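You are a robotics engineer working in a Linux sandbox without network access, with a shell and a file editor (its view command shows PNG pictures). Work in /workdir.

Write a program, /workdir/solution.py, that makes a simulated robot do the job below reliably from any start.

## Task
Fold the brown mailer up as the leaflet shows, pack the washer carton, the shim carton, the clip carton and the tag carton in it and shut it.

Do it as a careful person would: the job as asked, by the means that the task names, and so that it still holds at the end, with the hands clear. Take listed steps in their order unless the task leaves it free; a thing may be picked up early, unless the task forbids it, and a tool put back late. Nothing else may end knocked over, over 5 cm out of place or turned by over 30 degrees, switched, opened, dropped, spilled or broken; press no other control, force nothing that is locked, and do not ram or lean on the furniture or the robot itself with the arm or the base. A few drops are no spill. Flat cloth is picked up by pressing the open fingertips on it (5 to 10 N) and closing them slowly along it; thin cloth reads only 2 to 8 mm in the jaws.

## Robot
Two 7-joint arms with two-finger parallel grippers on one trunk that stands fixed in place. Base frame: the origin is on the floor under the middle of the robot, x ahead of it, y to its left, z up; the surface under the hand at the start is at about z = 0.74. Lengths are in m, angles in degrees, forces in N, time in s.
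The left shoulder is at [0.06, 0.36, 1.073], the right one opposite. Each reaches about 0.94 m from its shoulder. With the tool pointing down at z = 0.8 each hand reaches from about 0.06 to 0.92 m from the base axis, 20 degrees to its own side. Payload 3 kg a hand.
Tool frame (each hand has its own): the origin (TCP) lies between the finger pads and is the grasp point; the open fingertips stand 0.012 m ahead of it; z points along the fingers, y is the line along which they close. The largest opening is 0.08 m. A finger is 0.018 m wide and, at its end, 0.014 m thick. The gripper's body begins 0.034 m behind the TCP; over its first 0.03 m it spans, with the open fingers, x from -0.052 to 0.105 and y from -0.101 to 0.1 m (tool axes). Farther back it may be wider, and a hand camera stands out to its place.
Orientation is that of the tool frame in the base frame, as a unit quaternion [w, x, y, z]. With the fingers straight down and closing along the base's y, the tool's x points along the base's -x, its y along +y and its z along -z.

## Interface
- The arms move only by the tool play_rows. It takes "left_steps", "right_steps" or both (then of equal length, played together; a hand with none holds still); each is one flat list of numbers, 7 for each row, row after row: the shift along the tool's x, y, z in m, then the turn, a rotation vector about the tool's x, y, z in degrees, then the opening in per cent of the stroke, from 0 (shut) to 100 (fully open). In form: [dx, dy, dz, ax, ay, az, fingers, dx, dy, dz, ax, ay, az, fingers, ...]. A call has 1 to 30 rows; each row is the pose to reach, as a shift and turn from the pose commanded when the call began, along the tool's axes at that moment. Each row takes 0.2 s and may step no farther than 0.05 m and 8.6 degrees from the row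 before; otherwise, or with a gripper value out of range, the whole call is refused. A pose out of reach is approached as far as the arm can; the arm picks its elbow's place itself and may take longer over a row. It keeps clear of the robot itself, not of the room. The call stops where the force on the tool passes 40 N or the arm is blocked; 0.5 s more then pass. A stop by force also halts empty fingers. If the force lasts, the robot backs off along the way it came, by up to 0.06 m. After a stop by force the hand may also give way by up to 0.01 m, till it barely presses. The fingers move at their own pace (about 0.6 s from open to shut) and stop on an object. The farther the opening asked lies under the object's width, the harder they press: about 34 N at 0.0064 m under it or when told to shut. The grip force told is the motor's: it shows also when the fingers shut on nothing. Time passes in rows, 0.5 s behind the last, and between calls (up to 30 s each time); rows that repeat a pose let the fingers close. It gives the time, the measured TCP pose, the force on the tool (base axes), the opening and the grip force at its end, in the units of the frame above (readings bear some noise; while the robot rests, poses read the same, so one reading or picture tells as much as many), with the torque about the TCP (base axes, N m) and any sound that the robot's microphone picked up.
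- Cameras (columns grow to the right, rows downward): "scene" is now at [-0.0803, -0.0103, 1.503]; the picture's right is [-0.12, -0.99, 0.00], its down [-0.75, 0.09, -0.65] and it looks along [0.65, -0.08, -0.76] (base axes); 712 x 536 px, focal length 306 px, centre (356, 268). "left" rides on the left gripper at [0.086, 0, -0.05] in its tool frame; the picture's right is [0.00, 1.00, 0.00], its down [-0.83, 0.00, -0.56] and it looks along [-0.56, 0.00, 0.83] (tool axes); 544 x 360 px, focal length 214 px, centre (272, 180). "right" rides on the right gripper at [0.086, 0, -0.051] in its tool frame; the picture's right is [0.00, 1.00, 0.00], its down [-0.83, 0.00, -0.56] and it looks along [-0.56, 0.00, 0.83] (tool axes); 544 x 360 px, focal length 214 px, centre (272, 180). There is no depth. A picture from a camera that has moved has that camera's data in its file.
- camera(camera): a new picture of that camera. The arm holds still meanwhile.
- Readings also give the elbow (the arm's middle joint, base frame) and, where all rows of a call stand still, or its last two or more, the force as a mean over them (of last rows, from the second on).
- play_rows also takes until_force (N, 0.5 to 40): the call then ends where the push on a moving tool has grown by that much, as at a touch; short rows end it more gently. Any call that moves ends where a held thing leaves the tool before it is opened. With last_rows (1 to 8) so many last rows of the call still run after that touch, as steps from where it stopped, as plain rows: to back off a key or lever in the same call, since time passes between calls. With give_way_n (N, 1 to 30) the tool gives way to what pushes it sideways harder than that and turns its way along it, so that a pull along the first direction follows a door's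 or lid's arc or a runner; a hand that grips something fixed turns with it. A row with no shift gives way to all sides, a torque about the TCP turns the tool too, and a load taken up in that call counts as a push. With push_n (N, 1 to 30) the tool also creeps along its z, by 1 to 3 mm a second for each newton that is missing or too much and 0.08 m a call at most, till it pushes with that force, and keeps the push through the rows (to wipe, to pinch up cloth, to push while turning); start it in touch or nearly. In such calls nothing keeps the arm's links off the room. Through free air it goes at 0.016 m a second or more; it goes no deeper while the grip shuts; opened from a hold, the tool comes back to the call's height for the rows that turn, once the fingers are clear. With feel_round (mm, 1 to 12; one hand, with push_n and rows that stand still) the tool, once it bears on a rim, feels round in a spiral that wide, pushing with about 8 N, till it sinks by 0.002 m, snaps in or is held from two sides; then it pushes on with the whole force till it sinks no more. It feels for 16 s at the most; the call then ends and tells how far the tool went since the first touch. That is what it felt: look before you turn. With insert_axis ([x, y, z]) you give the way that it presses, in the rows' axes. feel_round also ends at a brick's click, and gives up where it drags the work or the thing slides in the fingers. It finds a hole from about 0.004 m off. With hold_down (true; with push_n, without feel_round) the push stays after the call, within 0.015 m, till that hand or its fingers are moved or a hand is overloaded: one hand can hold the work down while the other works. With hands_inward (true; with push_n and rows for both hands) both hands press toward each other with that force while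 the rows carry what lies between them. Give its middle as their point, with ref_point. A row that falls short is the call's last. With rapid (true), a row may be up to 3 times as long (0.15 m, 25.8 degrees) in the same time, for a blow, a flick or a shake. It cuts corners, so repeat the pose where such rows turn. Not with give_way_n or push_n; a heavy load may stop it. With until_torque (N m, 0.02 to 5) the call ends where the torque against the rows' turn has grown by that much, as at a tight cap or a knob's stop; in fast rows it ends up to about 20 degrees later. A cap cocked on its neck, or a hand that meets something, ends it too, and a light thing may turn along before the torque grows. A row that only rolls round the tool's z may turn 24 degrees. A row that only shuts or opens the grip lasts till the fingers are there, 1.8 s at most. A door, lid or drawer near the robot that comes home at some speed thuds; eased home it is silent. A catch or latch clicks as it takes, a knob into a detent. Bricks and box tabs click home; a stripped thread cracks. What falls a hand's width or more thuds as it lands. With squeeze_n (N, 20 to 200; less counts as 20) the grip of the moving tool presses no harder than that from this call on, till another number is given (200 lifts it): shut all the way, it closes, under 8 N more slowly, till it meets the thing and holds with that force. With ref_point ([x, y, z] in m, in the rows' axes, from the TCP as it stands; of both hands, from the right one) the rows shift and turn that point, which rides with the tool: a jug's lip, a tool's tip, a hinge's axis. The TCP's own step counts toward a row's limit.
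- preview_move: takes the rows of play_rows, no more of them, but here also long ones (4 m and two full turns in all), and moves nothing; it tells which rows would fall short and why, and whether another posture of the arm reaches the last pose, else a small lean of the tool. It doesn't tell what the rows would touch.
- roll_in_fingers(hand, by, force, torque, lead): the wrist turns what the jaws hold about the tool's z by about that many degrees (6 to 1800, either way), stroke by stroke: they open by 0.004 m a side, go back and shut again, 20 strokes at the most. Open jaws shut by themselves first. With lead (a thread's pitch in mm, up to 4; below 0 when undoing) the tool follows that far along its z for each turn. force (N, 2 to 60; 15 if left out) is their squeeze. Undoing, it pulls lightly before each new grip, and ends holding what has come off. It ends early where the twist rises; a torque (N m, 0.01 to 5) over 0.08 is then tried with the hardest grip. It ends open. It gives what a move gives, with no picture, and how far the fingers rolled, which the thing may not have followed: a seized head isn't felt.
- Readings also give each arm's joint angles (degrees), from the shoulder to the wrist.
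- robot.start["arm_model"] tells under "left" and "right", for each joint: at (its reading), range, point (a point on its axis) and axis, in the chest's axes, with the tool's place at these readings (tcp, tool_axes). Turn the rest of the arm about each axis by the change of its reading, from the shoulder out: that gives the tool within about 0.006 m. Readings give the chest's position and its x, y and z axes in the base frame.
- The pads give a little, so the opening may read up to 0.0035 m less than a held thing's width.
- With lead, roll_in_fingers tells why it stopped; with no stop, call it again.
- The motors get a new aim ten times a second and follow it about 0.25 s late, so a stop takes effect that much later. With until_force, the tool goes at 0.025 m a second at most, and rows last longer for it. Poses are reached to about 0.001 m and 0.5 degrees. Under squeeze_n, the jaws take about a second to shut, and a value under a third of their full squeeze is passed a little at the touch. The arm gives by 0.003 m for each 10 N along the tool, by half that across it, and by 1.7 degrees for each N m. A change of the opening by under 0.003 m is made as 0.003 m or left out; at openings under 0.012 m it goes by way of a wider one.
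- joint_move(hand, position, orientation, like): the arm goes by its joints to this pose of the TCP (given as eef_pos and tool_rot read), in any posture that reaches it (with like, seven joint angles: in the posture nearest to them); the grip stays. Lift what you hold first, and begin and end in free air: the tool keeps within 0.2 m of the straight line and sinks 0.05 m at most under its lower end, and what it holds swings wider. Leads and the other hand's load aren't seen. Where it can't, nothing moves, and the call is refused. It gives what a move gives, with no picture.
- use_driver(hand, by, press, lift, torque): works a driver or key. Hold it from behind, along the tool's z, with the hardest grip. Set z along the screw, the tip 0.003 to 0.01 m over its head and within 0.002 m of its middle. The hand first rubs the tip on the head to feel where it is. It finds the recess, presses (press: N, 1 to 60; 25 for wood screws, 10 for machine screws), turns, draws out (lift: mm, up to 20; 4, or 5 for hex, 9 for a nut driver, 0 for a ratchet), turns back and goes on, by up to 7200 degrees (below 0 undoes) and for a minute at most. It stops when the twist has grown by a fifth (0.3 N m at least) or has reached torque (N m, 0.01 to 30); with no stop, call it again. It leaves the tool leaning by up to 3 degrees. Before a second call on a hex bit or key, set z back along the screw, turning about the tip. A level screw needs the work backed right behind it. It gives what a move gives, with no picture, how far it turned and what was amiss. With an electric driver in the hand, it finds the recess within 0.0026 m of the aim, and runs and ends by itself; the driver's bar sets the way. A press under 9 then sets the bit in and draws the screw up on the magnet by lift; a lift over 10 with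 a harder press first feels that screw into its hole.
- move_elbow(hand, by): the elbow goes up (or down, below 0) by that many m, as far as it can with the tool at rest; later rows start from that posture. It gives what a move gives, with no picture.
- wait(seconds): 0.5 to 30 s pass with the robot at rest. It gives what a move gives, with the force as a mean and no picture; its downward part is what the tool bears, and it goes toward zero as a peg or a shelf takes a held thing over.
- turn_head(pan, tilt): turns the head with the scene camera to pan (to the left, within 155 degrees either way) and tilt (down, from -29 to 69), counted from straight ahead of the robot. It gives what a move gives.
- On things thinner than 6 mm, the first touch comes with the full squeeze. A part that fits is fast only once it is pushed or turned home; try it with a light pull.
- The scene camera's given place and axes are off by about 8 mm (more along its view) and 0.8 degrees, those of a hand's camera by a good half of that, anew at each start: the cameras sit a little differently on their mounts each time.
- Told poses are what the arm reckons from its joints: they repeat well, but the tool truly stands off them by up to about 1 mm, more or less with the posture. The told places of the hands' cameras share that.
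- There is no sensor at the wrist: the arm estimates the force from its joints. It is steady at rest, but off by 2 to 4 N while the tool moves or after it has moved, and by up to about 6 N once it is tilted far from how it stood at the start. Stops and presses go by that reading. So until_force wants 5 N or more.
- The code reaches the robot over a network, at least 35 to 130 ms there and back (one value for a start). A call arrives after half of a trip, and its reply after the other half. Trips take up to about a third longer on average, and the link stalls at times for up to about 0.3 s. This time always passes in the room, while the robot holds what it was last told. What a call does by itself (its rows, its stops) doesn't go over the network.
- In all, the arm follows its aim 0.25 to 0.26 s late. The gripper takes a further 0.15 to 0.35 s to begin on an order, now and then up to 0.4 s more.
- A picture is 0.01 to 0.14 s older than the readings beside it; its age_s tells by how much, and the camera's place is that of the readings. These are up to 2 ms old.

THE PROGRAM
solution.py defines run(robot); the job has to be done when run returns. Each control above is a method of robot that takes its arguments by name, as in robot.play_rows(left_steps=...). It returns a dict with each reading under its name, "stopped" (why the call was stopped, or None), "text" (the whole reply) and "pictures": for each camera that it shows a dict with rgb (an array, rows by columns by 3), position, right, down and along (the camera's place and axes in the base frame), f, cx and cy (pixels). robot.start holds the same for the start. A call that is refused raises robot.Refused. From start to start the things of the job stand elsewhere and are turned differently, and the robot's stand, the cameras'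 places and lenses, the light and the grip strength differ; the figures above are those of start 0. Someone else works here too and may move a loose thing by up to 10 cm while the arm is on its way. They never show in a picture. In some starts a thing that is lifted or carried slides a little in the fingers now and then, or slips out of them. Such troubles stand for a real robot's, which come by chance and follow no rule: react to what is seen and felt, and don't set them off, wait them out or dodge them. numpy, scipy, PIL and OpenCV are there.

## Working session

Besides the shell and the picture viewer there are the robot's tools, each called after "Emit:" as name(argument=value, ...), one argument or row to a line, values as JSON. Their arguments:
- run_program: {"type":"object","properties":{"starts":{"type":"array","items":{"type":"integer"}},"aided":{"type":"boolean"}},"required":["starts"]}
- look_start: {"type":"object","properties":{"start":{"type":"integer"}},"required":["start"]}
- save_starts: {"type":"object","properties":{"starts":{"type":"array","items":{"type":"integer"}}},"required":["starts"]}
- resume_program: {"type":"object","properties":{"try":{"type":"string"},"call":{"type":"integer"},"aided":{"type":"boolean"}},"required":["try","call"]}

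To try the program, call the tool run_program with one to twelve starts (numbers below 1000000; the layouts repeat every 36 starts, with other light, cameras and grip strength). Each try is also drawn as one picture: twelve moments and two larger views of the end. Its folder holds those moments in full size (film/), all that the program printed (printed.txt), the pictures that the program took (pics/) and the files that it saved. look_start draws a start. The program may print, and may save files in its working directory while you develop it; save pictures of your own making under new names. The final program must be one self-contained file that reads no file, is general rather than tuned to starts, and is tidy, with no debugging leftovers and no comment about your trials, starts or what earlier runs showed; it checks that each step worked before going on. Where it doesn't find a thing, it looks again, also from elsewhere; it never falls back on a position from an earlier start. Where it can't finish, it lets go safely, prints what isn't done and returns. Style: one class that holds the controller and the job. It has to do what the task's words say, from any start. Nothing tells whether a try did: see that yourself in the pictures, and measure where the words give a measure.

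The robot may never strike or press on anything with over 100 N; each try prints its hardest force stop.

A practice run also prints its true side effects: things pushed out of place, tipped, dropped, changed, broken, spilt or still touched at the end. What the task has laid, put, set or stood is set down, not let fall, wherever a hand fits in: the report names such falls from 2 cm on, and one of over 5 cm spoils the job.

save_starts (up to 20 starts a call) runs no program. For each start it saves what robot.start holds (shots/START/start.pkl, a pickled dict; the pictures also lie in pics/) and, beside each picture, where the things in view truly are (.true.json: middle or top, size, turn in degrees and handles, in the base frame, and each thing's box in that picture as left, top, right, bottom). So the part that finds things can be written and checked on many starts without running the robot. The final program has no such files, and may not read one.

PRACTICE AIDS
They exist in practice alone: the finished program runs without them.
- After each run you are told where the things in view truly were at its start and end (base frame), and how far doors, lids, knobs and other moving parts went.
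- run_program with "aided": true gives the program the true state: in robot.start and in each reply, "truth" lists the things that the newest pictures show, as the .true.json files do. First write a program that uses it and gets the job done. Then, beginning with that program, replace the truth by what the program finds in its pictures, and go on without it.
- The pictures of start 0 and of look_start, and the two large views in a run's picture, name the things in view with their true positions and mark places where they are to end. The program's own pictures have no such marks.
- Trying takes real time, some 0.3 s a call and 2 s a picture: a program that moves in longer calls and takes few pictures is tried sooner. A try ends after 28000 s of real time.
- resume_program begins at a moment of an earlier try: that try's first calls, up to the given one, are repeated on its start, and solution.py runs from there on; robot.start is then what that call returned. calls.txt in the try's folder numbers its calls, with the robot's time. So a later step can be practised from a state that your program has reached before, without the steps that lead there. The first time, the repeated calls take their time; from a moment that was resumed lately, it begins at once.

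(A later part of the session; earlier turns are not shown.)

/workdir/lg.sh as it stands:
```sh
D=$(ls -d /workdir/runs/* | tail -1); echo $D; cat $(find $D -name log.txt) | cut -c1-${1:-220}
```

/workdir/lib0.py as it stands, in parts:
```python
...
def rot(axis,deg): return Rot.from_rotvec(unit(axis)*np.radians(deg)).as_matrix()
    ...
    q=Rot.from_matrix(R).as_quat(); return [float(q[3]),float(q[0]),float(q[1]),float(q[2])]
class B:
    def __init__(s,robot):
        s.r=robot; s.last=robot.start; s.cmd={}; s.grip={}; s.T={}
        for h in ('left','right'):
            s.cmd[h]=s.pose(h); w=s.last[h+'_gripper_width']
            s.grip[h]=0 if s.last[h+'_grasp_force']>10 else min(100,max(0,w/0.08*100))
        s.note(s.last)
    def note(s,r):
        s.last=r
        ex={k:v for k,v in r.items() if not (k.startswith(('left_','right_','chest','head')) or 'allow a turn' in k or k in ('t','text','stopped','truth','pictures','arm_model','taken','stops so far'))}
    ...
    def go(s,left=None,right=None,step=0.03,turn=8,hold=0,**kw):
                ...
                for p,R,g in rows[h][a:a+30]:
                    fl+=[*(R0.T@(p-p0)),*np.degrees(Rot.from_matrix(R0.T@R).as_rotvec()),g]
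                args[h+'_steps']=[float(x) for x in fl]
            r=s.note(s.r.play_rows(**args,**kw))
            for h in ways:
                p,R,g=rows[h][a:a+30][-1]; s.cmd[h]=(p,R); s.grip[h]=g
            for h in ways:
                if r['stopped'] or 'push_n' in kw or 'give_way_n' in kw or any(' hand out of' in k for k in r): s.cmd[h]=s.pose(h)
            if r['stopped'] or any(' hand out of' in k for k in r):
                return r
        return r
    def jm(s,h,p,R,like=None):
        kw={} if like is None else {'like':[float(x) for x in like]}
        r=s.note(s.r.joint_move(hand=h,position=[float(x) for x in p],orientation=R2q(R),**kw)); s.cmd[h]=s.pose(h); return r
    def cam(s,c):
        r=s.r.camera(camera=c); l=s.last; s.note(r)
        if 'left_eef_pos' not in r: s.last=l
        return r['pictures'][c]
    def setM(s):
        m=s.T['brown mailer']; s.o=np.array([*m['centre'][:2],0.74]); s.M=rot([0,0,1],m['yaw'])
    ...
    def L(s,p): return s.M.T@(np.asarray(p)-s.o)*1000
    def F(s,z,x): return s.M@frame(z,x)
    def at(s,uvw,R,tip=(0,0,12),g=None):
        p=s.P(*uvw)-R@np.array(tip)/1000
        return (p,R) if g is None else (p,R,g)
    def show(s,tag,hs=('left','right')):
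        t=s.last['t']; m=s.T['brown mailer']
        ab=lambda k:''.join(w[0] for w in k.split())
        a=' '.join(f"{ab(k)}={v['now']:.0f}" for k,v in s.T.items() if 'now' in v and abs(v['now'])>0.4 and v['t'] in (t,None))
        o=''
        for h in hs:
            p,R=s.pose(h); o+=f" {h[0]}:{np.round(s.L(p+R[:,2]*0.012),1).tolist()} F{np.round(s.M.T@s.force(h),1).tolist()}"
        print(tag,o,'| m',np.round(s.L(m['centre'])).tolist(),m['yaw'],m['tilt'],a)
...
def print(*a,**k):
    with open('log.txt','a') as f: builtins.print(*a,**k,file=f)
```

```bash
cd /workdir && cat > st2.py <<'E'
def cs(a): return np.cos(np.radians(a)),np.sin(np.radians(a))
def ev(a): return np.array([0,*cs(a)])
HAND={1:'right',-1:'left'}; U=np.array([1.,0,0]); UH=60
def h1(b,s,a,u=UH,d=54,g=0,lean=0,ta=None,lift=0):
    c,sn=cs(a); C,S=cs(a if ta is None else ta); cl,sl=cs(lean)
    return b.at((s*u,-59-d*c,1.5+d*sn+lift),b.F([-s*sl,C*cl,-S*cl],[s,0,0]),(0,0,0),g)
def fork(b,s,a,ta,p,g=None,u=UH,off=0):
    c,sn=cs(a); C,S=cs(ta); t=np.array([C,-S]); n=np.array([S,C]); cd,sd=cs(ta-a)
    E=np.array([-59-63*c-1.5*sn,1.5+63*sn-1.5*c])
    if g is None: g=(3+p*sd)/cd
    q=E+n*(g/2-off)+t*(p-12)
    return b.at((s*u,q[0],q[1]),b.F([0,C,-S],[s,0,0]),(0,0,0),g/.8)
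def front_fork(b):
    T=24; P=21
    p,R,g=fork(b,-1,0,44,-40,45,off=-20)
    b.jm('left',p,R,like=[45,28,5,142,-118,42,75])
    b.go(left=[fork(b,-1,0,48,-8,45,off=6),fork(b,-1,0,48,P,45,off=4),fork(b,-1,3,T,P,45,off=3)],step=.015,turn=5)
    b.go(left=fork(b,-1,10,T,P,20,off=3),step=.01)
    b.go(left=[fork(b,-1,18,T,P,10,off=1),h1(b,-1,T)],step=.005,hold=4); b.show('pinched',['left'])
    b.go(left=[h1(b,-1,a) for a in (35,50,65,80,95,110,120,126)],turn=6)
    b.note(b.r.wait(seconds=5)); b.show('over',['left'])
def wing(b,tau,beta,lam,g,gam=20,d=42,u=112,dz=0):
    q=np.array([u,-59,1.5+dz])+118*ev(tau)+63*ev(beta)+d*ev(lam); c,s=cs(gam)
    return b.at(q,b.F(-c*U-s*ev(lam),ev(lam)),(0,0,0),g)
def parts(b,*names):
    print('   ',[(k,np.round(b.L(b.T[k]['centre'])).tolist()) for k in names if k in b.T and b.T[k]['t'] in (b.last['t'],None) or k in b.T])
E
cat > e19.py <<'E'
def run(robot):
    b=B(robot); b.cam('scene'); b.setM(); b.show('start')
    front_fork(b)
    b.go(left=[h1(b,-1,a) for a in (110,95,80,65,50)]); b.cam('scene'); b.show('a50',['left']); parts(b,'lid','back wall')
    b.go(left=[h1(b,-1,a) for a in (42,35)],hold=3); b.cam('scene'); b.show('a35',['left']); parts(b,'lid','back wall')
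    t=b.T['brown mailer']['tilt']
    p,R,g=wing(b,t,t,t,70,u=190)
    b.go(right=[(p+[0,-.03,.08],R,g),(p,R,g)]); b.cam('right'); b.show('before'); parts(b,'lid','back wall','right lid wing')
    b.go(right=wing(b,t,t,t,70),step=.02); b.cam('right'); b.show('in')
    b.go(right=wing(b,t,t,t,0),hold=4); b.show('pinch')
    for a,P in ((60,(15,40,40)),(76,(0,60,60)),(76,(0,90,85)),(76,(0,110,85)),(76,(0,128,85))):
        b.go(left=h1(b,-1,a),right=wing(b,*P,0),step=.01,turn=4,hold=1); b.cam('scene'); b.show(str(P))
    b.note(b.r.wait(seconds=5)); b.show('held')
    b.go(right=wing(b,0,100,80,0),step=.01,turn=4); b.go(right=wing(b,0,80,62,0),step=.01,turn=4,hold=1); b.show('back')
    b.go(right=wing(b,0,80,62,40),hold=4); b.cam('scene'); b.show('open')
    b.go(right=wing(b,0,80,62,40,u=190),step=.02); b.cam('right'); b.cam('scene'); b.show('free')
E
cat lib0.py st2.py e19.py > solution.py
```

```text
(no output)
```

Emit:
resume_program(
  try="025_start0",
  call=27,
  aided=true,
)

```text
start 0: the program ran to its end; ended at 95 s after 34 calls; force stops 3, the hardest at 61 N; side effects: mailer front is still touched; picture: runs/028_start0/film.png
truly, at the start (base frame, m): brown mailer middle [0.487, -0.1, 0.741], turned -85.0 degrees; washer carton middle [0.525, 0.219, 0.749], turned -28.0 degrees; brown mailer inside top [0.491, -0.099, 0.743], turned -85.0 degrees; shim carton middle [0.692, 0.153, 0.749], turned -98.0 degrees; clip carton middle [0.646, -0.391, 0.749], turned -133.0 degrees; tag carton middle [0.691, -0.298, 0.749], turned -19.0 degrees; brown mailer right inner wall middle [0.505, -0.298, 0.741], turned to 0.0 degrees (shut 90.0, open 0.0); brown mailer right wall top middle [0.502, -0.264, 0.741], turned to 0.0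 degrees (shut 90.0, open 0.0); brown mailer right outer wall middle [0.499, -0.229, 0.741], turned to -0.0 degrees (shut 90.0, open 0.0); brown mailer right front ear middle [0.409, -0.228, 0.741], turned to -0.0 degrees (shut 90.0, open 0.0); brown mailer left lid wing middle [0.657, 0.026, 0.741], turned to 0.0 degrees (shut 90.0, open 0.0); brown mailer right back ear middle [0.587, -0.212, 0.741], turned to 0.0 degrees (shut 90.0, open 0.0); brown mailer left back ear middle [0.565, 0.029, 0.741], turned to 0.0 degrees (shut 90.0, open 0.0); knurled nut middle [0.488, -0.465, 0.749], turned -90.0 degrees; brown mailer left inner wall middle [0.469, 0.099, 0.741], turned to 0.0 degrees (shut 90.0, open 0.0); brown mailer left wall top middle [0.472, 0.065, 0.741], turned to 0.0 degrees (shut 90.0, open 0.0)
truly, at the end (base frame, m): brown mailer middle [0.441, -0.003, 0.742], turned -90.0 degrees; washer carton middle [0.527, 0.224, 0.749], turned -37.0 degrees; brown mailer inside top [0.445, -0.003, 0.743], turned -90.0 degrees; shim carton middle [0.692, 0.153, 0.749], turned -98.0 degrees; brown mailer front wall middle [0.374, -0.003, 0.772], turned to 76.4 degrees (shut 90.0, open 0.0); brown mailer left front ear middle [0.374, 0.118, 0.771], turned to 0.0 degrees (shut 90.0, open 0.0); brown mailer left outer wall middle [0.44, 0.127, 0.742], turned to 0.7 degrees (shut 90.0, open 0.0); brown mailer right back ear middle [0.53, -0.124, 0.742], turned to 0.0 degrees (shut 90.0, open 0.0); brown mailer right inner wall middle [0.442, -0.202, 0.742], turned to -0.0 degrees (shut 90.0, open 0.0); brown mailer right wall top middle [0.441, -0.168, 0.742], turned to -0.0 degrees (shut 90.0, open 0.0); brown mailer left wall top middle [0.44, 0.162, 0.742],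 turned to -0.0 degrees (shut 90.0, open 0.0); brown mailer right outer wall middle [0.441, -0.133, 0.742], turned to 0.0 degrees (shut 90.0, open 0.0); brown mailer right lid wing middle [0.621, -0.112, 0.742], turned to 0.0 degrees (shut 90.0, open 0.0); brown mailer left inner wall middle [0.439, 0.196, 0.743], turned to -0.0 degrees (shut 90.0, open 0.0); brown mailer left back ear middle [0.529, 0.119, 0.742], turned to 0.2 degrees (shut 90.0, open 0.0); brown mailer back wall middle [0.531, -0.002, 0.742], turned to -0.0 degrees (shut 90.0, open 0.0)
truly, parts that move: brown mailer right inner wall turns from 90 (shut) to 0 (open) degrees: 0 at the start, 0 to 0 on the way, -0 at the end; brown mailer right wall top turns from 90 (shut) to 0 (open) degrees: 0 at the start, 0 to 0 on the way, -0 at the end; brown mailer right outer wall turns from 90 (shut) to 0 (open) degrees: -0 at the start, -0 to -0 on the way, 0 at the end; brown mailer right front ear turns from 90 (shut) to 0 (open) degrees: -0 at the start, -0 to -0 on the way, 0 at the end; brown mailer left lid wing turns from 90 (shut) to 0 (open) degrees: 0 at the start, 0 to 0.6 on the way, 0.6 at the end; brown mailer right back ear turns from 90 (shut) to 0 (open) degrees: 0 at the start, 0 to 0 on the way, 0 at the end; brown mailer left back ear turns from 90 (shut) to 0 (open) degrees: 0 at the start, 0 to 0.2 on the way, 0.2 at the end; brown mailer left inner wall turns from 90 (shut) to 0 (open) degrees: 0 at the start, 0 to 0 on the way, -0 at the end
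```

```bash
cd /workdir && sh lg.sh
```

```text
/workdir/runs/028_start0
start  l:[-4.9, -0.9, 79.8] F[0.7, 2.8, -0.8] r:[288.0, 31.0, 255.0] F[0.4, 0.1, 0.8] | m [0.0, 0.0, 2.0] -90.0 0 
pinched  l:[-59.7, -97.4, 18.1] F[-3.1, 3.8, 3.0] | m [1.0, -0.0, 2.0] -90.0 1 fw=21 bw=1 low=1
over  l:[-60.1, -34.6, 35.0] F[0.9, 2.4, 3.2] | m [0.0, 1.0, 1.0] -90.0 0 fw=126 llw=1
a50  l:[-59.8, -86.8, 33.6] F[-0.2, 2.4, 2.4] | m [-1.0, 0.0, 2.0] -90.0 0 fw=50 llw=1
    [('back wall', [-2.0, 90.0, 2.0])]
a35  l:[-59.1, -93.9, 25.7] F[-1.6, 0.2, 6.1] | m [-1.0, 0.0, 4.0] -90.0 3 fw=38 low=1 llw=1
    [('back wall', [-1.0, 90.0, 8.0])]
   note: {'stopped in row 22 (right hand)': 'the force on the tool passed its limit at 46 N (the readings are from after the stop); the commanded pose is now the measured one'}
before  l:[-59.4, -94.3, 25.4] F[-1.7, 1.7, 5.6] r:[206.7, 165.4, 109.4] F[-0.9, -1.0, 5.2] | m [-1.0, 0.0, 2.0] -89.0 1 fw=35 low=1
    [('back wall', [-2.0, 91.0, 3.0]), ('right lid wing', [107.0, 181.0, 3.0])]
   note: {'stopped in row 3 (right hand)': 'the force on the tool passed its limit at 45 N (the readings are from after the stop); the commanded pose is now the measured one'}
in  l:[-59.5, -94.3, 25.7] F[-1.4, 1.0, 1.7] r:[192.7, 171.5, 101.7] F[1.7, -1.1, 4.8] | m [-1.0, -1.0, 2.0] -89.0 0 fw=36 low=1
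   note: {'stopped in row 3 (right hand)': 'the force on the tool passed its limit at 61 N (the readings are from after the stop); the commanded pose is now the measured one'}
pinch  l:[-59.5, -94.4, 25.6] F[-1.6, 2.2, 2.3] r:[182.1, 174.7, 97.0] F[-2.3, -0.9, 3.7] | m [-1.0, -1.0, 2.0] -89.0 0 fw=36 low=1
(15, 40, 40)  l:[-59.9, -80.7, 37.9] F[-0.8, 1.6, 2.7] r:[99.4, 132.0, 98.5] F[0.5, 0.3, 1.6] | m [-1.0, 0.0, 2.0] -89.0 0 fw=60 low=1
(0, 60, 60)  l:[-59.3, -70.8, 42.2] F[1.0, 0.8, 4.6] r:[100.0, 108.7, 90.5] F[-2.4, 0.2, 1.1] | m [-0.0, -1.0, 2.0] -90.0 0 fw=76 low=1
(0, 90, 85)  l:[-60.4, -69.6, 42.4] F[0.9, 0.4, 1.0] r:[100.8, 62.3, 104.9] F[-0.7, -0.6, 1.5] | m [-1.0, 0.0, 2.0] -90.0 0 fw=76 low=1
(0, 110, 85)  l:[-60.4, -69.6, 42.3] F[0.1, 0.2, 2.6] r:[100.9, 40.7, 101.0] F[-1.2, 0.8, 1.6] | m [-1.0, 0.0, 2.0] -90.0 0 fw=76 low=1
(0, 128, 85)  l:[-60.4, -69.6, 42.4] F[1.1, 0.6, 0.2] r:[100.3, 23.4, 91.2] F[0.6, 0.1, 0.9] | m [-1.0, 0.0, 2.0] -90.0 0 fw=76 low=1
held  l:[-60.4, -69.6, 42.3] F[0.1, 0.6, 1.0] r:[100.3, 23.5, 91.3] F[0.4, 0.2, 0.9] | m [-1.0, 0.0, 2.0] -90.0 0 fw=76 low=1
back  l:[-60.4, -69.6, 42.3] F[0.1, 1.2, -0.4] r:[100.6, 87.8, 98.6] F[0.7, 0.5, 1.2] | m [-1.0, 0.0, 2.0] -90.0 0 fw=76 low=1
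open  l:[-60.4, -69.6, 42.3] F[0.1, 1.1, -0.3] r:[100.6, 87.8, 98.5] F[0.6, 0.6, 1.3] | m [-1.0, 0.0, 2.0] -90.0 0 fw=76 low=1
free  l:[-60.5, -69.6, 42.3] F[-0.2, 1.2, -0.2] r:[179.1, 87.7, 97.6] F[-1.7, 1.2, 1.5] | m [-1.0, 0.0, 2.0] -90.0 0 fw=76 low=1
```

```bash
cd /workdir && sed -n 27,40p runs/028_start0/calls.txt; python3 - <<'E'
s=open('lib0.py').read()
s=s.replace("""            if r['stopped'] or any(' hand out of' in k for k in r):
                return r
""","""            if r['stopped'] or any(' hand out of' in k for k in r):
                if s.strict and 'until_force' not in kw: s.cam('scene'); s.show('ABORT'); raise Abort()
                return r
""").replace("class B:\n","class Abort(Exception): pass\ndef run(robot):\n    try: main(B(robot))\n    except Abort: pass\nclass B:\n    strict=True\n")
open('lib0.py','w').write(s)
E
cat > e20.py <<'E'
def main(b):
    b.cam('scene'); b.setM(); b.show('start'); edge=.35; L=45
    b.go(left=[h1(b,-1,a) for a in (110,95,80)])
    b.o=np.array([edge+.059-L/1000,0,.74]); b.M=rot([0,0,1],-90)
    b.go(left=h1(b,-1,80),step=.015,hold=1); b.cam('scene'); b.show('slid',['left'])
    def h(t,a=80):
        c,s=cs(t); p,R,g=h1(b,-1,a,lift=-L*s); return (p+b.M@np.array([0,L*(1-c),0])/1000,R,g)
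    def w(t,*a,**k):
        c,s=cs(t); p,R,g=wing(b,t,*a,**k); return (p+b.M@np.array([0,L*(1-c),-L*s])/1000,R,g)
    t=32
    b.go(left=[h(x) for x in (10,20,t)],hold=1); b.cam('scene'); b.show('seesaw',['left']); parts(b,'lid','back wall')
    p,R,g=w(t,t,t,80,u=190)
    b.go(right=[(p+[0,-.03,.08],R,g),(p,R,g)]); b.cam('right'); b.show('before'); parts(b,'lid','back wall','right lid wing'); print(b.L(w(t,t,t,0)[0]))
    b.go(right=w(t,t,t,80),step=.02); b.cam('right'); b.show('in')
    b.go(right=w(t,t,t,0),hold=4); b.show('pinch')
    for P in ((15,40,40),(0,60,60),(0,90,85),(0,110,85),(0,128,85)):
        b.go(left=h(P[0],76),right=w(*P,0),step=.01,turn=4,hold=1); b.cam('scene'); b.show(str(P))
    b.note(b.r.wait(seconds=5)); b.show('held')
    b.go(right=wing(b,0,100,80,0),step=.01,turn=4); b.go(right=wing(b,0,80,62,0),step=.01,turn=4,hold=1); b.show('back')
    b.go(right=wing(b,0,80,62,40),hold=4); b.cam('scene'); b.show('open')
    b.go(right=wing(b,0,80,62,40,u=190),step=.02); b.cam('right'); b.cam('scene'); b.show('free')
E
cat lib0.py st2.py e20.py > solution.py
```

```text
27 42.7 s play_rows
28 42.7 s camera
29 45.8 s joint_move
30 48.3 s play_rows
31 49.6 s play_rows
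32 51.5 s play_rows
33 56.1 s play_rows
34 61.6 s wait
35 64.2 s play_rows
36 64.2 s camera
37 66.0 s play_rows
38 66.1 s camera
39 71.0 s play_rows
40 71.0 s camera
```

Emit:
resume_program(
  try="028_start0",
  call=34,
  aided=true,
)

```text
start 0: the program ran to its end; ended at 96 s after 29 calls; force stops 0; side effects: mailer front is still touched; picture: runs/029_start0/film.png
truly, at the start (base frame, m): brown mailer middle [0.487, -0.1, 0.741], turned -85.0 degrees; washer carton middle [0.525, 0.219, 0.749], turned -28.0 degrees; brown mailer inside top [0.491, -0.099, 0.743], turned -85.0 degrees; shim carton middle [0.692, 0.153, 0.749], turned -98.0 degrees; clip carton middle [0.646, -0.391, 0.749], turned -133.0 degrees; tag carton middle [0.691, -0.298, 0.749], turned -19.0 degrees; brown mailer right inner wall middle [0.505, -0.298, 0.741], turned to 0.0 degrees (shut 90.0, open 0.0); brown mailer right wall top middle [0.502, -0.264, 0.741], turned to 0.0 degrees (shut 90.0, open 0.0); brown mailer right outer wall middle [0.499, -0.229, 0.741], turned to -0.0 degrees (shut 90.0, open 0.0); brown mailer right front ear middle [0.409, -0.228, 0.741], turned to -0.0 degrees (shut 90.0, open 0.0); brown mailer left lid wing middle [0.657, 0.026, 0.741], turned to 0.0 degrees (shut 90.0, open 0.0); brown mailer right back ear middle [0.587, -0.212, 0.741], turned to 0.0 degrees (shut 90.0, open 0.0); brown mailer left back ear middle [0.565, 0.029, 0.741], turned to 0.0 degrees (shut 90.0, open 0.0); knurled nut middle [0.488, -0.465, 0.749], turned -90.0 degrees; brown mailer left inner wall middle [0.469, 0.099, 0.741], turned to 0.0 degrees (shut 90.0, open 0.0); brown mailer left wall top middle [0.472, 0.065, 0.741], turned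 to 0.0 degrees (shut 90.0, open 0.0)
truly, at the end (base frame, m): brown mailer middle [0.364, 0.0, 0.742], turned -90.0 degrees; brown mailer inside top [0.368, 0.0, 0.743], turned -90.0 degrees; shim carton middle [0.692, 0.153, 0.749], turned -98.0 degrees; tag carton middle [0.691, -0.298, 0.749], turned -19.0 degrees; brown mailer front wall middle [0.297, 0.0, 0.772], turned to 76.1 degrees (shut 90.0, open 0.0); brown mailer left front ear middle [0.297, 0.122, 0.771], turned to 0.0 degrees (shut 90.0, open 0.0); brown mailer right lid wing middle [0.49, -0.11, 0.841], turned to 1.3 degrees (shut 90.0, open 0.0); brown mailer right back ear middle [0.436, -0.121, 0.769], turned to 0.0 degrees (shut 90.0, open 0.0); brown mailer left outer wall middle [0.364, 0.13, 0.742], turned to 0.3 degrees (shut 90.0, open 0.0); brown mailer right inner wall middle [0.363, -0.199, 0.742], turned to -0.0 degrees (shut 90.0, open 0.0); brown mailer right wall top middle [0.363, -0.164, 0.742], turned to -0.0 degrees (shut 90.0, open 0.0); brown mailer left wall top middle [0.364, 0.165, 0.742], turned to -0.0 degrees (shut 90.0, open 0.0); brown mailer right outer wall middle [0.363, -0.13, 0.742], turned to 0.1 degrees (shut 90.0, open 0.0); brown mailer back wall middle [0.437, 0.0, 0.77], turned to 63.8 degrees (shut 90.0, open 0.0); brown mailer left back ear middle [0.436, 0.121, 0.769], turned to 0.2 degrees (shut 90.0, open 0.0); brown mailer left inner wall middle [0.364, 0.2, 0.742], turned to -0.0 degrees (shut 90.0, open 0.0)
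truly, parts that move: brown mailer right inner wall turns from 90 (shut) to 0 (open) degrees: 0 at the start, 0 to 0 on the way, -0 at the end; brown mailer right wall top turns from 90 (shut) to 0 (open) degrees: 0 at the start, 0 to 0 on the way, -0 at the end; brown mailer right outer wall turns from 90 (shut) to 0 (open) degrees: -0 at the start, -0 to 0.1 on the way, 0.1 at the end; brown mailer right front ear turns from 90 (shut) to 0 (open) degrees: -0 at the start, -0 to -0 on the way, 0 at the end; brown mailer left lid wing turns from 90 (shut) to 0 (open) degrees: 0 at the start, 0 to 0.6 on the way, 0.6 at the end; brown mailer right back ear turns from 90 (shut) to 0 (open) degrees: 0 at the start, 0 to 0 on the way, 0 at the end; brown mailer left back ear turns from 90 (shut) to 0 (open) degrees: 0 at the start, 0 to 0.2 on the way, 0.2 at the end; brown mailer left inner wall turns from 90 (shut) to 0 (open) degrees: 0 at the start, 0 to 0 on the way, -0 at the end
```

```bash
cd /workdir && sh lg.sh
```

```text
/workdir/runs/029_start0
start  l:[-60.2, -35.6, 35.1] F[0.9, 2.4, 3.2] r:[288.0, 29.9, 255.1] F[0.3, 0.1, 0.7] | m [0.0, 0.0, 1.0] -90.0 0 fw=126 llw=1
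slid  l:[-60.3, -66.2, 42.6] F[-1.4, 1.7, 3.8] | m [0.0, 0.0, 2.0] -90.0 0 fw=80 llw=1
seesaw  l:[-60.4, -60.0, 19.3] F[2.0, 0.3, 4.9] | m [-1.0, -3.0, 10.0] -90.0 33 fw=113 bw=-1 llw=1
    [('lid', [0.0, 149.0, 106.0]), ('back wall', [0.0, 73.0, 59.0])]
before  l:[-60.5, -60.3, 19.0] F[2.1, -1.0, 6.2] r:[178.4, 133.6, 93.2] F[0.0, 0.2, 1.6] | m [-1.0, -3.0, 10.0] -90.0 33 fw=113 bw=-1 llw=1
    [('lid', [0.0, 149.0, 106.0]), ('back wall', [0.0, 73.0, 59.0]), ('right lid wing', [110.0, 148.0, 107.0])]
[112.     136.9526  95.8256]
in  l:[-60.7, -60.5, 18.9] F[2.2, -1.7, 4.9] r:[101.1, 133.8, 93.1] F[-0.3, -0.5, 0.7] | m [-1.0, -4.0, 10.0] -90.0 33 fw=113 bw=-1 llw=1
pinch  l:[-60.6, -60.6, 19.2] F[1.7, -1.2, 5.9] r:[101.2, 133.6, 93.3] F[-0.7, -0.7, 1.5] | m [-1.0, -3.0, 10.0] -90.0 32 fw=112 bw=-2 llw=1 l=2
(15, 40, 40)  l:[-60.6, -69.0, 28.6] F[-2.6, -0.9, -0.5] r:[102.0, 134.5, 85.7] F[2.2, 4.5, 1.2] | m [-1.0, -5.0, 9.0] -90.0 21 fw=98 bw=8 llw=1 l=10
(0, 60, 60)  l:[-61.3, -71.9, 39.8] F[-2.3, -4.2, -1.7] r:[102.7, 111.8, 90.0] F[3.3, 7.2, 3.9] | m [-1.0, -6.0, 4.0] -91.0 5 fw=83 bw=44 llw=1 l=11
(0, 90, 85)  l:[-61.3, -71.7, 41.3] F[-3.4, -3.8, 4.1] r:[102.5, 64.1, 103.7] F[2.7, 7.0, 4.8] | m [-1.0, -5.0, 2.0] -91.0 1 fw=79 bw=80 llw=1 l=4
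(0, 110, 85)  l:[-61.3, -71.6, 42.4] F[-3.3, -2.6, 4.3] r:[101.8, 44.1, 102.3] F[2.7, 4.9, 11.5] | m [-1.0, -5.0, 2.0] -91.0 0 fw=78 bw=99 llw=1 l=-12
(0, 128, 85)  l:[-61.4, -71.3, 42.3] F[-3.9, -2.6, 5.1] r:[102.0, 23.5, 93.8] F[4.1, -2.4, 17.9] | m [-1.0, -5.0, 2.0] -91.0 0 fw=78 bw=121 llw=1 l=-36 rlw=-2
held  l:[-61.2, -71.1, 42.2] F[-2.1, -1.5, 5.0] r:[101.8, 23.4, 93.1] F[4.5, -1.9, 14.8] | m [-1.0, -4.0, 1.0] -91.0 0 fw=77 bw=123 l=-38 rlw=-2
back  l:[-60.6, -69.6, 41.9] F[-2.4, 0.1, 1.3] r:[101.2, 88.2, 97.6] F[1.0, 0.5, 5.8] | m [-1.0, -1.0, 2.0] -90.0 0 fw=76 bw=79 l=-17
open  l:[-60.3, -69.5, 42.0] F[-1.2, 1.2, 1.2] r:[101.5, 88.2, 97.6] F[0.1, -0.8, 0.7] | m [-1.0, -1.0, 2.0] -90.0 0 fw=76 bw=72 l=-17
free  l:[-60.2, -69.4, 42.1] F[-1.3, 0.2, 1.6] r:[179.1, 87.9, 97.4] F[-0.8, 1.4, -0.9] | m [0.0, 0.0, 2.0] -90.0 0 fw=76 bw=64 l=-17 rlw=1
```

```bash
cd /workdir && sed -n 35,70p runs/029_start0/calls.txt | tr '\n' ';'
cat > e21.py <<'E'
def main(b):
    b.cam('scene'); b.o=np.array([.364,0,.74]); b.M=rot([0,0,1],-90); b.show('start')
    for P in ((0,138,85),(0,146,85),(0,154,85)):
        b.go(left=h1(b,-1,66),right=wing(b,*P,0),step=.004,turn=4,hold=4); b.cam('scene'); b.show(str(P))
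    b.note(b.r.wait(seconds=6)); b.show('held')
    b.go(right=[wing(b,0,130,85,0),wing(b,0,110,85,0),wing(b,0,92,80,0)],step=.01,turn=4,hold=1); b.show('back')
    b.go(right=wing(b,0,92,80,60),hold=4); b.cam('scene'); b.show('open')
    b.go(right=wing(b,0,92,80,60,u=190),step=.02); b.cam('right'); b.cam('scene'); b.show('free')
    b.note(b.r.wait(seconds=10)); b.cam('scene'); b.show('later')
E
cat lib0.py st2.py e21.py > solution.py
```

```text
35 61.7 s camera;36 63.6 s play_rows;37 65.6 s play_rows;38 65.6 s camera;39 67.0 s play_rows;40 67.0 s camera;41 71.8 s play_rows;42 71.8 s camera;43 73.2 s play_rows;44 73.2 s camera;45 75.4 s play_rows;46 76.5 s play_rows;47 76.6 s camera;48 78.4 s play_rows;49 78.4 s camera;50 80.6 s play_rows;51 80.6 s camera;52 82.0 s play_rows;53 82.0 s camera;54 83.2 s play_rows;55 83.2 s camera;56 88.8 s wait;57 90.1 s play_rows;58 91.8 s play_rows;59 94.2 s play_rows;60 94.2 s camera;61 95.6 s play_rows;62 95.7 s camera;63 95.7 s camera;
```

Emit:
resume_program(
  try="029_start0",
  call=55,
  aided=true,
)

```text
start 0: the program ran to its end; ended at 114 s after 16 calls; force stops 0; side effects: mailer front is still touched; picture: runs/030_start0/film.png
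truly, at the start (base frame, m): brown mailer middle [0.487, -0.1, 0.741], turned -85.0 degrees; washer carton middle [0.525, 0.219, 0.749], turned -28.0 degrees; brown mailer inside top [0.491, -0.099, 0.743], turned -85.0 degrees; shim carton middle [0.692, 0.153, 0.749], turned -98.0 degrees; clip carton middle [0.646, -0.391, 0.749], turned -133.0 degrees; tag carton middle [0.691, -0.298, 0.749], turned -19.0 degrees; brown mailer right inner wall middle [0.505, -0.298, 0.741], turned to 0.0 degrees (shut 90.0, open 0.0); brown mailer right wall top middle [0.502, -0.264, 0.741], turned to 0.0 degrees (shut 90.0, open 0.0); brown mailer right outer wall middle [0.499, -0.229, 0.741], turned to -0.0 degrees (shut 90.0, open 0.0); brown mailer right front ear middle [0.409, -0.228, 0.741], turned to -0.0 degrees (shut 90.0, open 0.0); brown mailer left lid wing middle [0.657, 0.026, 0.741], turned to 0.0 degrees (shut 90.0, open 0.0); brown mailer right back ear middle [0.587, -0.212, 0.741], turned to 0.0 degrees (shut 90.0, open 0.0); brown mailer left back ear middle [0.565, 0.029, 0.741], turned to 0.0 degrees (shut 90.0, open 0.0); knurled nut middle [0.488, -0.465, 0.749], turned -90.0 degrees; brown mailer left inner wall middle [0.469, 0.099, 0.741], turned to 0.0 degrees (shut 90.0, open 0.0); brown mailer left wall top middle [0.472, 0.065, 0.741], turned to 0.0 degrees (shut 90.0, open 0.0)
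truly, at the end (base frame, m): brown mailer middle [0.367, 0.0, 0.742], turned -89.0 degrees; washer carton middle [0.528, 0.224, 0.749], turned -38.0 degrees; brown mailer inside top [0.371, 0.0, 0.743], turned -89.0 degrees; shim carton middle [0.692, 0.153, 0.749], turned -98.0 degrees; clip carton middle [0.646, -0.391, 0.749], turned -133.0 degrees; tag carton middle [0.691, -0.298, 0.749], turned -19.0 degrees; brown mailer front wall middle [0.295, -0.001, 0.77], turned to 65.4 degrees (shut 90.0, open 0.0); brown mailer left front ear middle [0.294, 0.12, 0.769], turned to 0.0 degrees (shut 90.0, open 0.0); brown mailer right lid wing middle [0.465, -0.11, 0.851], turned to 1.4 degrees (shut 90.0, open 0.0); brown mailer right back ear middle [0.443, -0.117, 0.771], turned to -32.0 degrees (shut 90.0, open 0.0); brown mailer right inner wall middle [0.369, -0.2, 0.742], turned to -0.0 degrees (shut 90.0, open 0.0); brown mailer right wall top middle [0.369, -0.165, 0.742], turned to 0.0 degrees (shut 90.0, open 0.0); brown mailer left outer wall middle [0.365, 0.13, 0.742], turned to 0.2 degrees (shut 90.0, open 0.0); brown mailer right outer wall middle [0.369, -0.13, 0.742], turned to 0.2 degrees (shut 90.0, open 0.0); brown mailer left wall top middle [0.365, 0.164, 0.742], turned to 0.1 degrees (shut 90.0, open 0.0); brown mailer back wall middle [0.428, 0.0, 0.773], turned to 87.0 degrees (shut 90.0, open 0.0)
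truly, parts that move: brown mailer right inner wall turns from 90 (shut) to 0 (open) degrees: 0 at the start, 0 to 0 on the way, -0 at the end; brown mailer right wall top turns from 90 (shut) to 0 (open) degrees: 0 at the start, 0 to 0 on the way, 0 at the end; brown mailer right outer wall turns from 90 (shut) to 0 (open) degrees: -0 at the start, -0 to 0.2 on the way, 0.2 at the end; brown mailer right front ear turns from 90 (shut) to 0 (open) degrees: -0 at the start, -0 to -0 on the way, 0 at the end; brown mailer left lid wing turns from 90 (shut) to 0 (open) degrees: 0 at the start, 0 to 0.6 on the way, 0.6 at the end; brown mailer right back ear turns from 90 (shut) to 0 (open) degrees: 0 at the start, -61.7 to 0 on the way, -32 at the end; brown mailer left back ear turns from 90 (shut) to 0 (open) degrees: 0 at the start, 0 to 0.2 on the way, 0.2 at the end; brown mailer left inner wall turns from 90 (shut) to 0 (open) degrees: 0 at the start, 0 to 0 on the way, -0 at the end
```

```bash
cd /workdir && sh lg.sh
```

```text
/workdir/runs/030_start0
start  l:[-61.7, -71.5, 42.3] F[-3.2, -2.2, 4.2] r:[102.0, 23.8, 94.0] F[3.9, -2.8, 18.5] | m [-1.0, -5.0, 2.0] -91.0 0 rlw=-2 fw=78 l=-36 llw=1 bw=121
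(0, 138, 85)  l:[-59.4, -75.7, 39.6] F[-5.9, -0.2, 3.5] r:[101.1, 15.6, 80.7] F[3.1, -1.2, 16.4] | m [-1.0, 1.0, 1.0] -89.0 0 rlw=1 fw=66 rbe=-7 l=-55 llw=1 bw=121
(0, 146, 85)  l:[-59.5, -75.4, 39.7] F[-3.5, 0.0, 1.5] r:[101.2, 11.4, 75.0] F[2.9, -1.5, 21.9] | m [-1.0, 1.0, 2.0] -89.0 0 rlw=1 fw=66 rbe=-21 l=-61 llw=1 bw=121
(0, 154, 85)  l:[-59.5, -75.3, 39.9] F[-5.6, -0.6, 4.2] r:[101.3, 8.2, 70.1] F[4.0, -0.7, 32.4] | m [-1.0, 1.0, 2.0] -89.0 0 rlw=1 fw=66 rbe=-37 l=-66 llw=1 bw=121
held  l:[-59.6, -75.0, 39.5] F[-4.7, 0.1, 2.6] r:[101.3, 6.3, 64.6] F[3.3, -2.2, 12.6] | m [-1.0, 2.0, 2.0] -89.0 0 rlw=1 fw=66 rbe=-62 l=-72 llw=1 bw=121
back  l:[-58.4, -73.7, 39.4] F[-0.7, 4.3, 1.1] r:[99.5, 61.9, 101.0] F[2.0, -4.9, 19.4] | m [-1.0, 5.0, 2.0] -88.0 0 fw=65 rbe=-32 l=-23 bw=102
open  l:[-58.3, -74.0, 39.4] F[-1.7, 2.1, 2.8] r:[99.8, 61.4, 101.3] F[1.1, -0.5, 1.4] | m [-1.0, 4.0, 2.0] -89.0 0 rlw=1 fw=65 rbe=-32 l=-26 bw=102
free  l:[-58.1, -74.0, 39.4] F[-1.2, 0.9, 2.0] r:[178.1, 63.1, 96.7] F[-0.3, -0.2, 2.0] | m [1.0, 3.0, 2.0] -89.0 0 rlw=1 fw=65 rbe=-32 l=-26 bw=87
later  l:[-58.0, -74.0, 39.4] F[-0.8, 1.1, 2.0] r:[177.9, 63.1, 96.5] F[-0.6, 0.2, 1.7] | m [0.0, 3.0, 2.0] -89.0 0 rlw=1 fw=65 rbe=-32 l=-26 bw=87
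```

```bash
cd /workdir && ls runs/030_start0/pics runs/030_start0/film && python3 - <<'E'
from PIL import Image
import glob
fs=sorted(glob.glob('runs/030_start0/pics/*scene.png'))[-7:-1]
W=Image.new('RGB',(1320,800))
for i,f in enumerate(fs): W.paste(Image.open(f).crop((240,215,460,415)).resize((440,400),Image.LANCZOS),(440*(i%3),400*(i//3)))
W.save('m1.png'); print(fs)
E
```

```text
runs/030_start0/film:
00_56s.png
01_62s.png
02_73s.png
03_78s.png
04_83s.png
05_85s.png
06_89s.png
07_96s.png
08_102s.png
09_103s.png
10_114s.png
11_114s.png

runs/030_start0/pics:
073_scene.json
073_scene.png
074_scene.json
074_scene.png
076_scene.json
076_scene.png
078_scene.json
078_scene.png
080_scene.json
080_scene.png
086_scene.json
086_scene.png
088_right.json
088_right.png
089_scene.json
089_scene.png
092_scene.json
092_scene.png
['runs/030_start0/pics/074_scene.png', 'runs/030_start0/pics/076_scene.png', 'runs/030_start0/pics/078_scene.png', 'runs/030_start0/pics/080_scene.png', 'runs/030_start0/pics/086_scene.png', 'runs/030_start0/pics/089_scene.png']
```

View /workdir/m1.png

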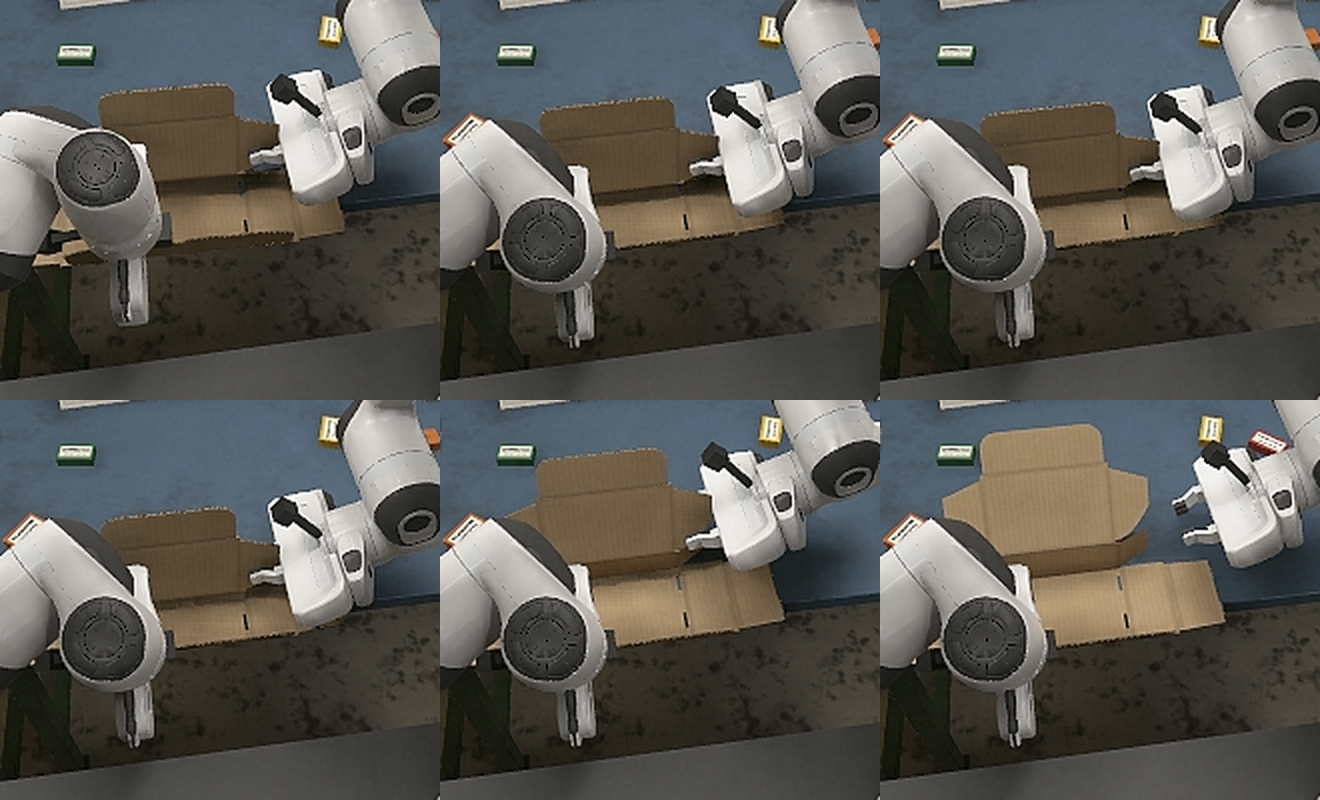

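```bash
cd /workdir
cat >> st2.py <<'E'
def slide(b,s,x,y,a=90):
    b.o=np.array([x,y,.74]); b.M=rot([0,0,1],-90)
    b.go(**{HAND[s]:h1(b,s,a)},step=.015,turn=5,hold=1)
def ear(b,s,e,t=72,w=42,r=42):
    h=HAND[s]; c,sn=cs(t); R=b.F([-s*sn,0,-c],[0,0,1])
    def p(u,vi,G,dw=0): return b.at((s*u,e*(vi+G/2),w+dw),R,g=G/.8)
    v0=105 if e>0 else 85
    b.go(**{h:[p(175,v0+14,50,40),p(165,v0+14,50),p(126,v0+14,50)]}); b.show('behind',[h])
    way=[]
    for f in (-30,0,25,45,60,75,90):
        c,sn=cs(f); vi=59-r*sn+1.5*c+14; way.append(p(95+r*c+1.5*sn+2*(f>0),vi,50 if f<50 else max(62-vi+(90-f)/3,20)))
    b.go(**{h:way},step=.01); b.show('90',[h])
    b.go(**{h:[p(70,31,31)]},step=.008,hold=1); b.show('in',[h])
    b.go(**{h:[p(70,44,17)]},step=.003,hold=3); b.note(b.r.wait(seconds=5)); b.cam('scene'); b.show('sq',[h])
    b.go(**{h:[p(70,31,32),p(125,31,32),p(170,31,32,30)]},step=.012); b.cam(h); b.show('out',[h])
E
cat > e22.py <<'E'
def main(b):
    b.cam('scene'); b.setM(); b.show('start')
    p,R=b.cmd['right']; b.go(right=(p+[0,-.03,.06],R))
    slide(b,-1,.44,0); b.cam('scene'); b.show('slid',['left'])
    ear(b,1,1); ear(b,1,-1); b.cam('scene'); b.show('end')
E
cat lib0.py st2.py e22.py > solution.py; tail -3 runs/030_start0/calls.txt
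```

```text
69 103.2 s camera
70 113.8 s wait
71 113.8 s camera
```

Emit:
resume_program(
  try="030_start0",
  call=69,
  aided=true,
)

```text
start 0: the program ran to its end; ended at 143 s after 21 calls; force stops 0; side effects: mailer front is still touched; picture: runs/031_start0/film.png
truly, at the start (base frame, m): brown mailer middle [0.487, -0.1, 0.741], turned -85.0 degrees; washer carton middle [0.525, 0.219, 0.749], turned -28.0 degrees; brown mailer inside top [0.491, -0.099, 0.743], turned -85.0 degrees; shim carton middle [0.692, 0.153, 0.749], turned -98.0 degrees; clip carton middle [0.646, -0.391, 0.749], turned -133.0 degrees; tag carton middle [0.691, -0.298, 0.749], turned -19.0 degrees; brown mailer right inner wall middle [0.505, -0.298, 0.741], turned to 0.0 degrees (shut 90.0, open 0.0); brown mailer right wall top middle [0.502, -0.264, 0.741], turned to 0.0 degrees (shut 90.0, open 0.0); brown mailer right outer wall middle [0.499, -0.229, 0.741], turned to -0.0 degrees (shut 90.0, open 0.0); brown mailer right front ear middle [0.409, -0.228, 0.741], turned to -0.0 degrees (shut 90.0, open 0.0); brown mailer left lid wing middle [0.657, 0.026, 0.741], turned to 0.0 degrees (shut 90.0, open 0.0); brown mailer right back ear middle [0.587, -0.212, 0.741], turned to 0.0 degrees (shut 90.0, open 0.0); brown mailer left back ear middle [0.565, 0.029, 0.741], turned to 0.0 degrees (shut 90.0, open 0.0); knurled nut middle [0.488, -0.465, 0.749], turned -90.0 degrees; brown mailer left inner wall middle [0.469, 0.099, 0.741], turned to 0.0 degrees (shut 90.0, open 0.0); brown mailer left wall top middle [0.472, 0.065, 0.741], turned to 0.0 degrees (shut 90.0, open 0.0)
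truly, at the end (base frame, m): brown mailer middle [0.441, 0.001, 0.742], turned -90.0 degrees; washer carton middle [0.529, 0.224, 0.749], turned -38.0 degrees; brown mailer inside top [0.445, 0.001, 0.743], turned -90.0 degrees; clip carton middle [0.646, -0.391, 0.749], turned -133.0 degrees; tag carton middle [0.691, -0.298, 0.749], turned -19.0 degrees; brown mailer front wall middle [0.381, 0.001, 0.774], turned to 89.2 degrees (shut 90.0, open 0.0); brown mailer left front ear middle [0.381, 0.122, 0.773], turned to 0.0 degrees (shut 90.0, open 0.0); brown mailer right inner wall middle [0.441, -0.198, 0.743], turned to 0.4 degrees (shut 90.0, open 0.0); brown mailer right wall top middle [0.441, -0.164, 0.742], turned to 0.5 degrees (shut 90.0, open 0.0); brown mailer right front ear middle [0.408, -0.094, 0.772], turned to 90.9 degrees (shut 90.0, open 0.0); brown mailer right outer wall middle [0.441, -0.129, 0.742], turned to 0.5 degrees (shut 90.0, open 0.0); brown mailer left outer wall middle [0.44, 0.131, 0.743], turned to 0.5 degrees (shut 90.0, open 0.0); brown mailer left wall top middle [0.44, 0.166, 0.743], turned to 0.0 degrees (shut 90.0, open 0.0); brown mailer right back ear middle [0.482, -0.09, 0.777], turned to 98.4 degrees (shut 90.0, open 0.0); brown mailer back wall middle [0.507, 0.001, 0.772], turned to 76.3 degrees (shut 90.0, open 0.0); brown mailer left back ear middle [0.517, 0.12, 0.769], turned to -24.9 degrees (shut 90.0, open 0.0)
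truly, parts that move: brown mailer right inner wall turns from 90 (shut) to 0 (open) degrees: 0 at the start, 0 to 0.4 on the way, 0.4 at the end; brown mailer right wall top turns from 90 (shut) to 0 (open) degrees: 0 at the start, 0 to 0.5 on the way, 0.5 at the end; brown mailer right outer wall turns from 90 (shut) to 0 (open) degrees: -0 at the start, -0.3 to 0.5 on the way, 0.5 at the end; brown mailer right front ear turns from 90 (shut) to 0 (open) degrees: -0 at the start, -22.4 to 154.6 on the way, 90.9 at the end; brown mailer left lid wing turns from 90 (shut) to 0 (open) degrees: 0 at the start, 0 to 0.6 on the way, 0.6 at the end; brown mailer right back ear turns from 90 (shut) to 0 (open) degrees: 0 at the start, -61.7 to 165.4 on the way, 98.4 at the end; brown mailer left back ear turns from 90 (shut) to 0 (open) degrees: 0 at the start, -32 to 0 on the way, -24.9 at the end; brown mailer left inner wall turns from 90 (shut) to 0 (open) degrees: 0 at the start, 0 to 0 on the way, -0 at the end
```

```bash
cd /workdir && sh lg.sh
```

```text
/workdir/runs/031_start0
start  l:[-60.6, -76.0, 39.5] F[-1.0, 1.0, 2.0] r:[178.5, 57.1, 96.8] F[-0.5, 0.3, 1.7] | m [0.0, 0.0, 2.0] -89.0 0 fw=65 rlw=1 rbe=-32 bw=87
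slid  l:[-60.2, -59.0, 43.8] F[1.1, -0.4, 0.5] | m [-1.0, 0.0, 2.0] -90.0 0 fw=89 rlw=1 bw=80 lbe=-32
behind  r:[125.4, 143.4, 40.7] F[-0.2, -1.2, 1.5] | m [-1.0, 0.0, 2.0] -90.0 0 fw=89 rlw=1 rbe=-32 bw=80 lbe=-32 l=-38
90  r:[97.6, 45.1, 41.4] F[-0.1, 0.6, 2.2] | m [-1.0, 1.0, 2.0] -89.0 0 fw=89 rlw=1 rbe=90 rwt=0 low=1 bw=88
in  r:[72.5, 46.4, 41.1] F[6.7, 0.4, 0.3] | m [-9.0, 7.0, 2.0] -85.0 0 fw=89 rlw=1 rbe=152 rwt=0 low=1 bw=76 rfe=-22
sq  r:[69.7, 51.9, 40.9] F[4.0, -1.3, 2.7] | m [-6.0, 6.0, 2.0] -86.0 0 fw=89 rlw=1 rbe=165 rwt=0 low=1 bw=73 rfe=-7 l=-38
out  r:[168.9, 46.3, 71.1] F[0.0, 0.9, 1.6] | m [-1.0, 0.0, 2.0] -90.0 0 fw=89 rlw=1 rbe=98 rwt=0 low=1 row=0 bw=70 lbe=-19 rfe=-7 l=-38
behind  r:[125.2, -125.4, 42.4] F[-0.4, 0.8, 1.7] | m [-1.0, 1.0, 2.0] -90.0 0 fw=89 rlw=1 rbe=98 rwt=0 low=1 row=0 bw=73 lbe=-22 rfe=-7 l=-38 llw=1
90  r:[97.9, -47.3, 42.1] F[1.6, -0.1, 2.6] | m [-2.0, 1.0, 2.0] -90.0 0 fw=89 rlw=1 rbe=98 rwt=0 low=0 row=0 bw=76 lbe=-25 rfe=90 l=-38
in  r:[69.8, -47.6, 41.9] F[0.6, 0.8, 1.5] | m [-1.0, 1.0, 2.0] -90.0 0 fw=89 rlw=1 rbe=98 rwt=0 low=0 row=0 bw=76 lbe=-25 rfe=138 l=-38
sq  r:[69.2, -52.9, 42.1] F[-1.1, 0.9, 1.9] | m [-1.0, 0.0, 2.0] -90.0 0 fw=89 rlw=1 rbe=98 rwt=0 low=0 row=0 bw=76 lbe=-25 rfe=155 l=-38
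out  r:[169.4, -48.1, 72.4] F[-0.2, 0.1, -0.6] | m [-1.0, 1.0, 2.0] -90.0 0 fw=89 rbe=98 rwt=0 low=0 row=0 bw=76 lbe=-25 rfe=91 l=-38
end  l:[-60.1, -58.9, 43.8] F[-1.4, -0.6, 2.1] r:[169.4, -48.1, 72.4] F[-0.2, 0.1, -0.6] | m [-1.0, 1.0, 2.0] -90.0 0 fw=89 rbe=98 rwt=0 low=0 row=0 bw=76 lbe=-25 rfe=91 l=-38
```

```bash
cd /workdir
cat >> st2.py <<'E'
def side_raise(b,s):
    h=HAND[s]; o=HAND[-s]; c,sn=cs(50); R=b.F([-s*sn,0,-c],[0,0,1])
    def p(u,v,w): return b.at((s*u,v,w),R,(9,0,12),75)
    b.go(**{o:h1(b,-s,90,lift=30),h:p(255,-81,60)},step=.02)
    b.go(**{h:[p(245,-81,17),p(213,-81,17)]},step=.015); b.show('under')
    arc=lambda a:p(98+115*cs(a)[0],-81+a/6,115*cs(a)[1])
    b.go(**{o:[h1(b,-s,90,lift=l) for l in (20,0,0)],h:[arc(a) for a in (15,25,35)]},step=.01); b.show('35')
    b.go(**{h:[arc(a) for a in (45,55,65,75,82,88)]},step=.012,hold=8); b.show('88')
    b.go(**{h:[arc(a) for a in (75,60)]+[p(230,-67,110)]}); b.show('off')
def side_roll(b,s):
    h=HAND[s]
    def p(u,w,t,G):
        c,sn=cs(t); R=b.F([-s*sn,0,-c],[0,-1,0])
        return b.at(np.array([s*u,0,w])+G/2*np.array([s*c,0,-sn]),R,g=G/.8)
    b.go(**{h:[p(235,110,20,55),p(215,75,20,55)]}); b.cam('scene'); b.show('ready')
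    b.go(**{h:[p(112+112*cs(a)[0],112*cs(a)[1],20,55) for a in (45,60,75,90)]},step=.015); b.show('up')
    b.go(**{h:[p(u,w,20,55) for u,w in ((92,108),(72,98),(57,84),(49,70))]},step=.012); b.cam('scene'); b.show('over')
    for u,w,t,G in ((55,52,10,46),(66,38,3,35),(78,29,0,23),(85,26,0,16),(88,26,0,12.5),(89.5,26,0,10),(90.5,26,0,8)):
        b.go(**{h:p(u,w,t,G)},step=.006,hold=2); b.show(f'G{G}'); print('   ',b.last[h+'_gripper_width'],b.last[h+'_grasp_force'])
    b.go(**{h:[p(82,26,0,25),p(82,90,0,25)]},hold=2); b.cam(h); b.cam('scene'); b.show('done')
E
cat > e23.py <<'E'
def main(b):
    b.cam('scene'); b.setM(); b.o=np.array([.44,0,.74]); b.M=rot([0,0,1],-90); b.show('start')
    side_raise(b,1); side_roll(b,1)
E
cat lib0.py st2.py e23.py > solution.py; tail -3 runs/031_start0/calls.txt
```

```text
88 142.6 s play_rows
89 142.6 s camera
90 142.7 s camera
```

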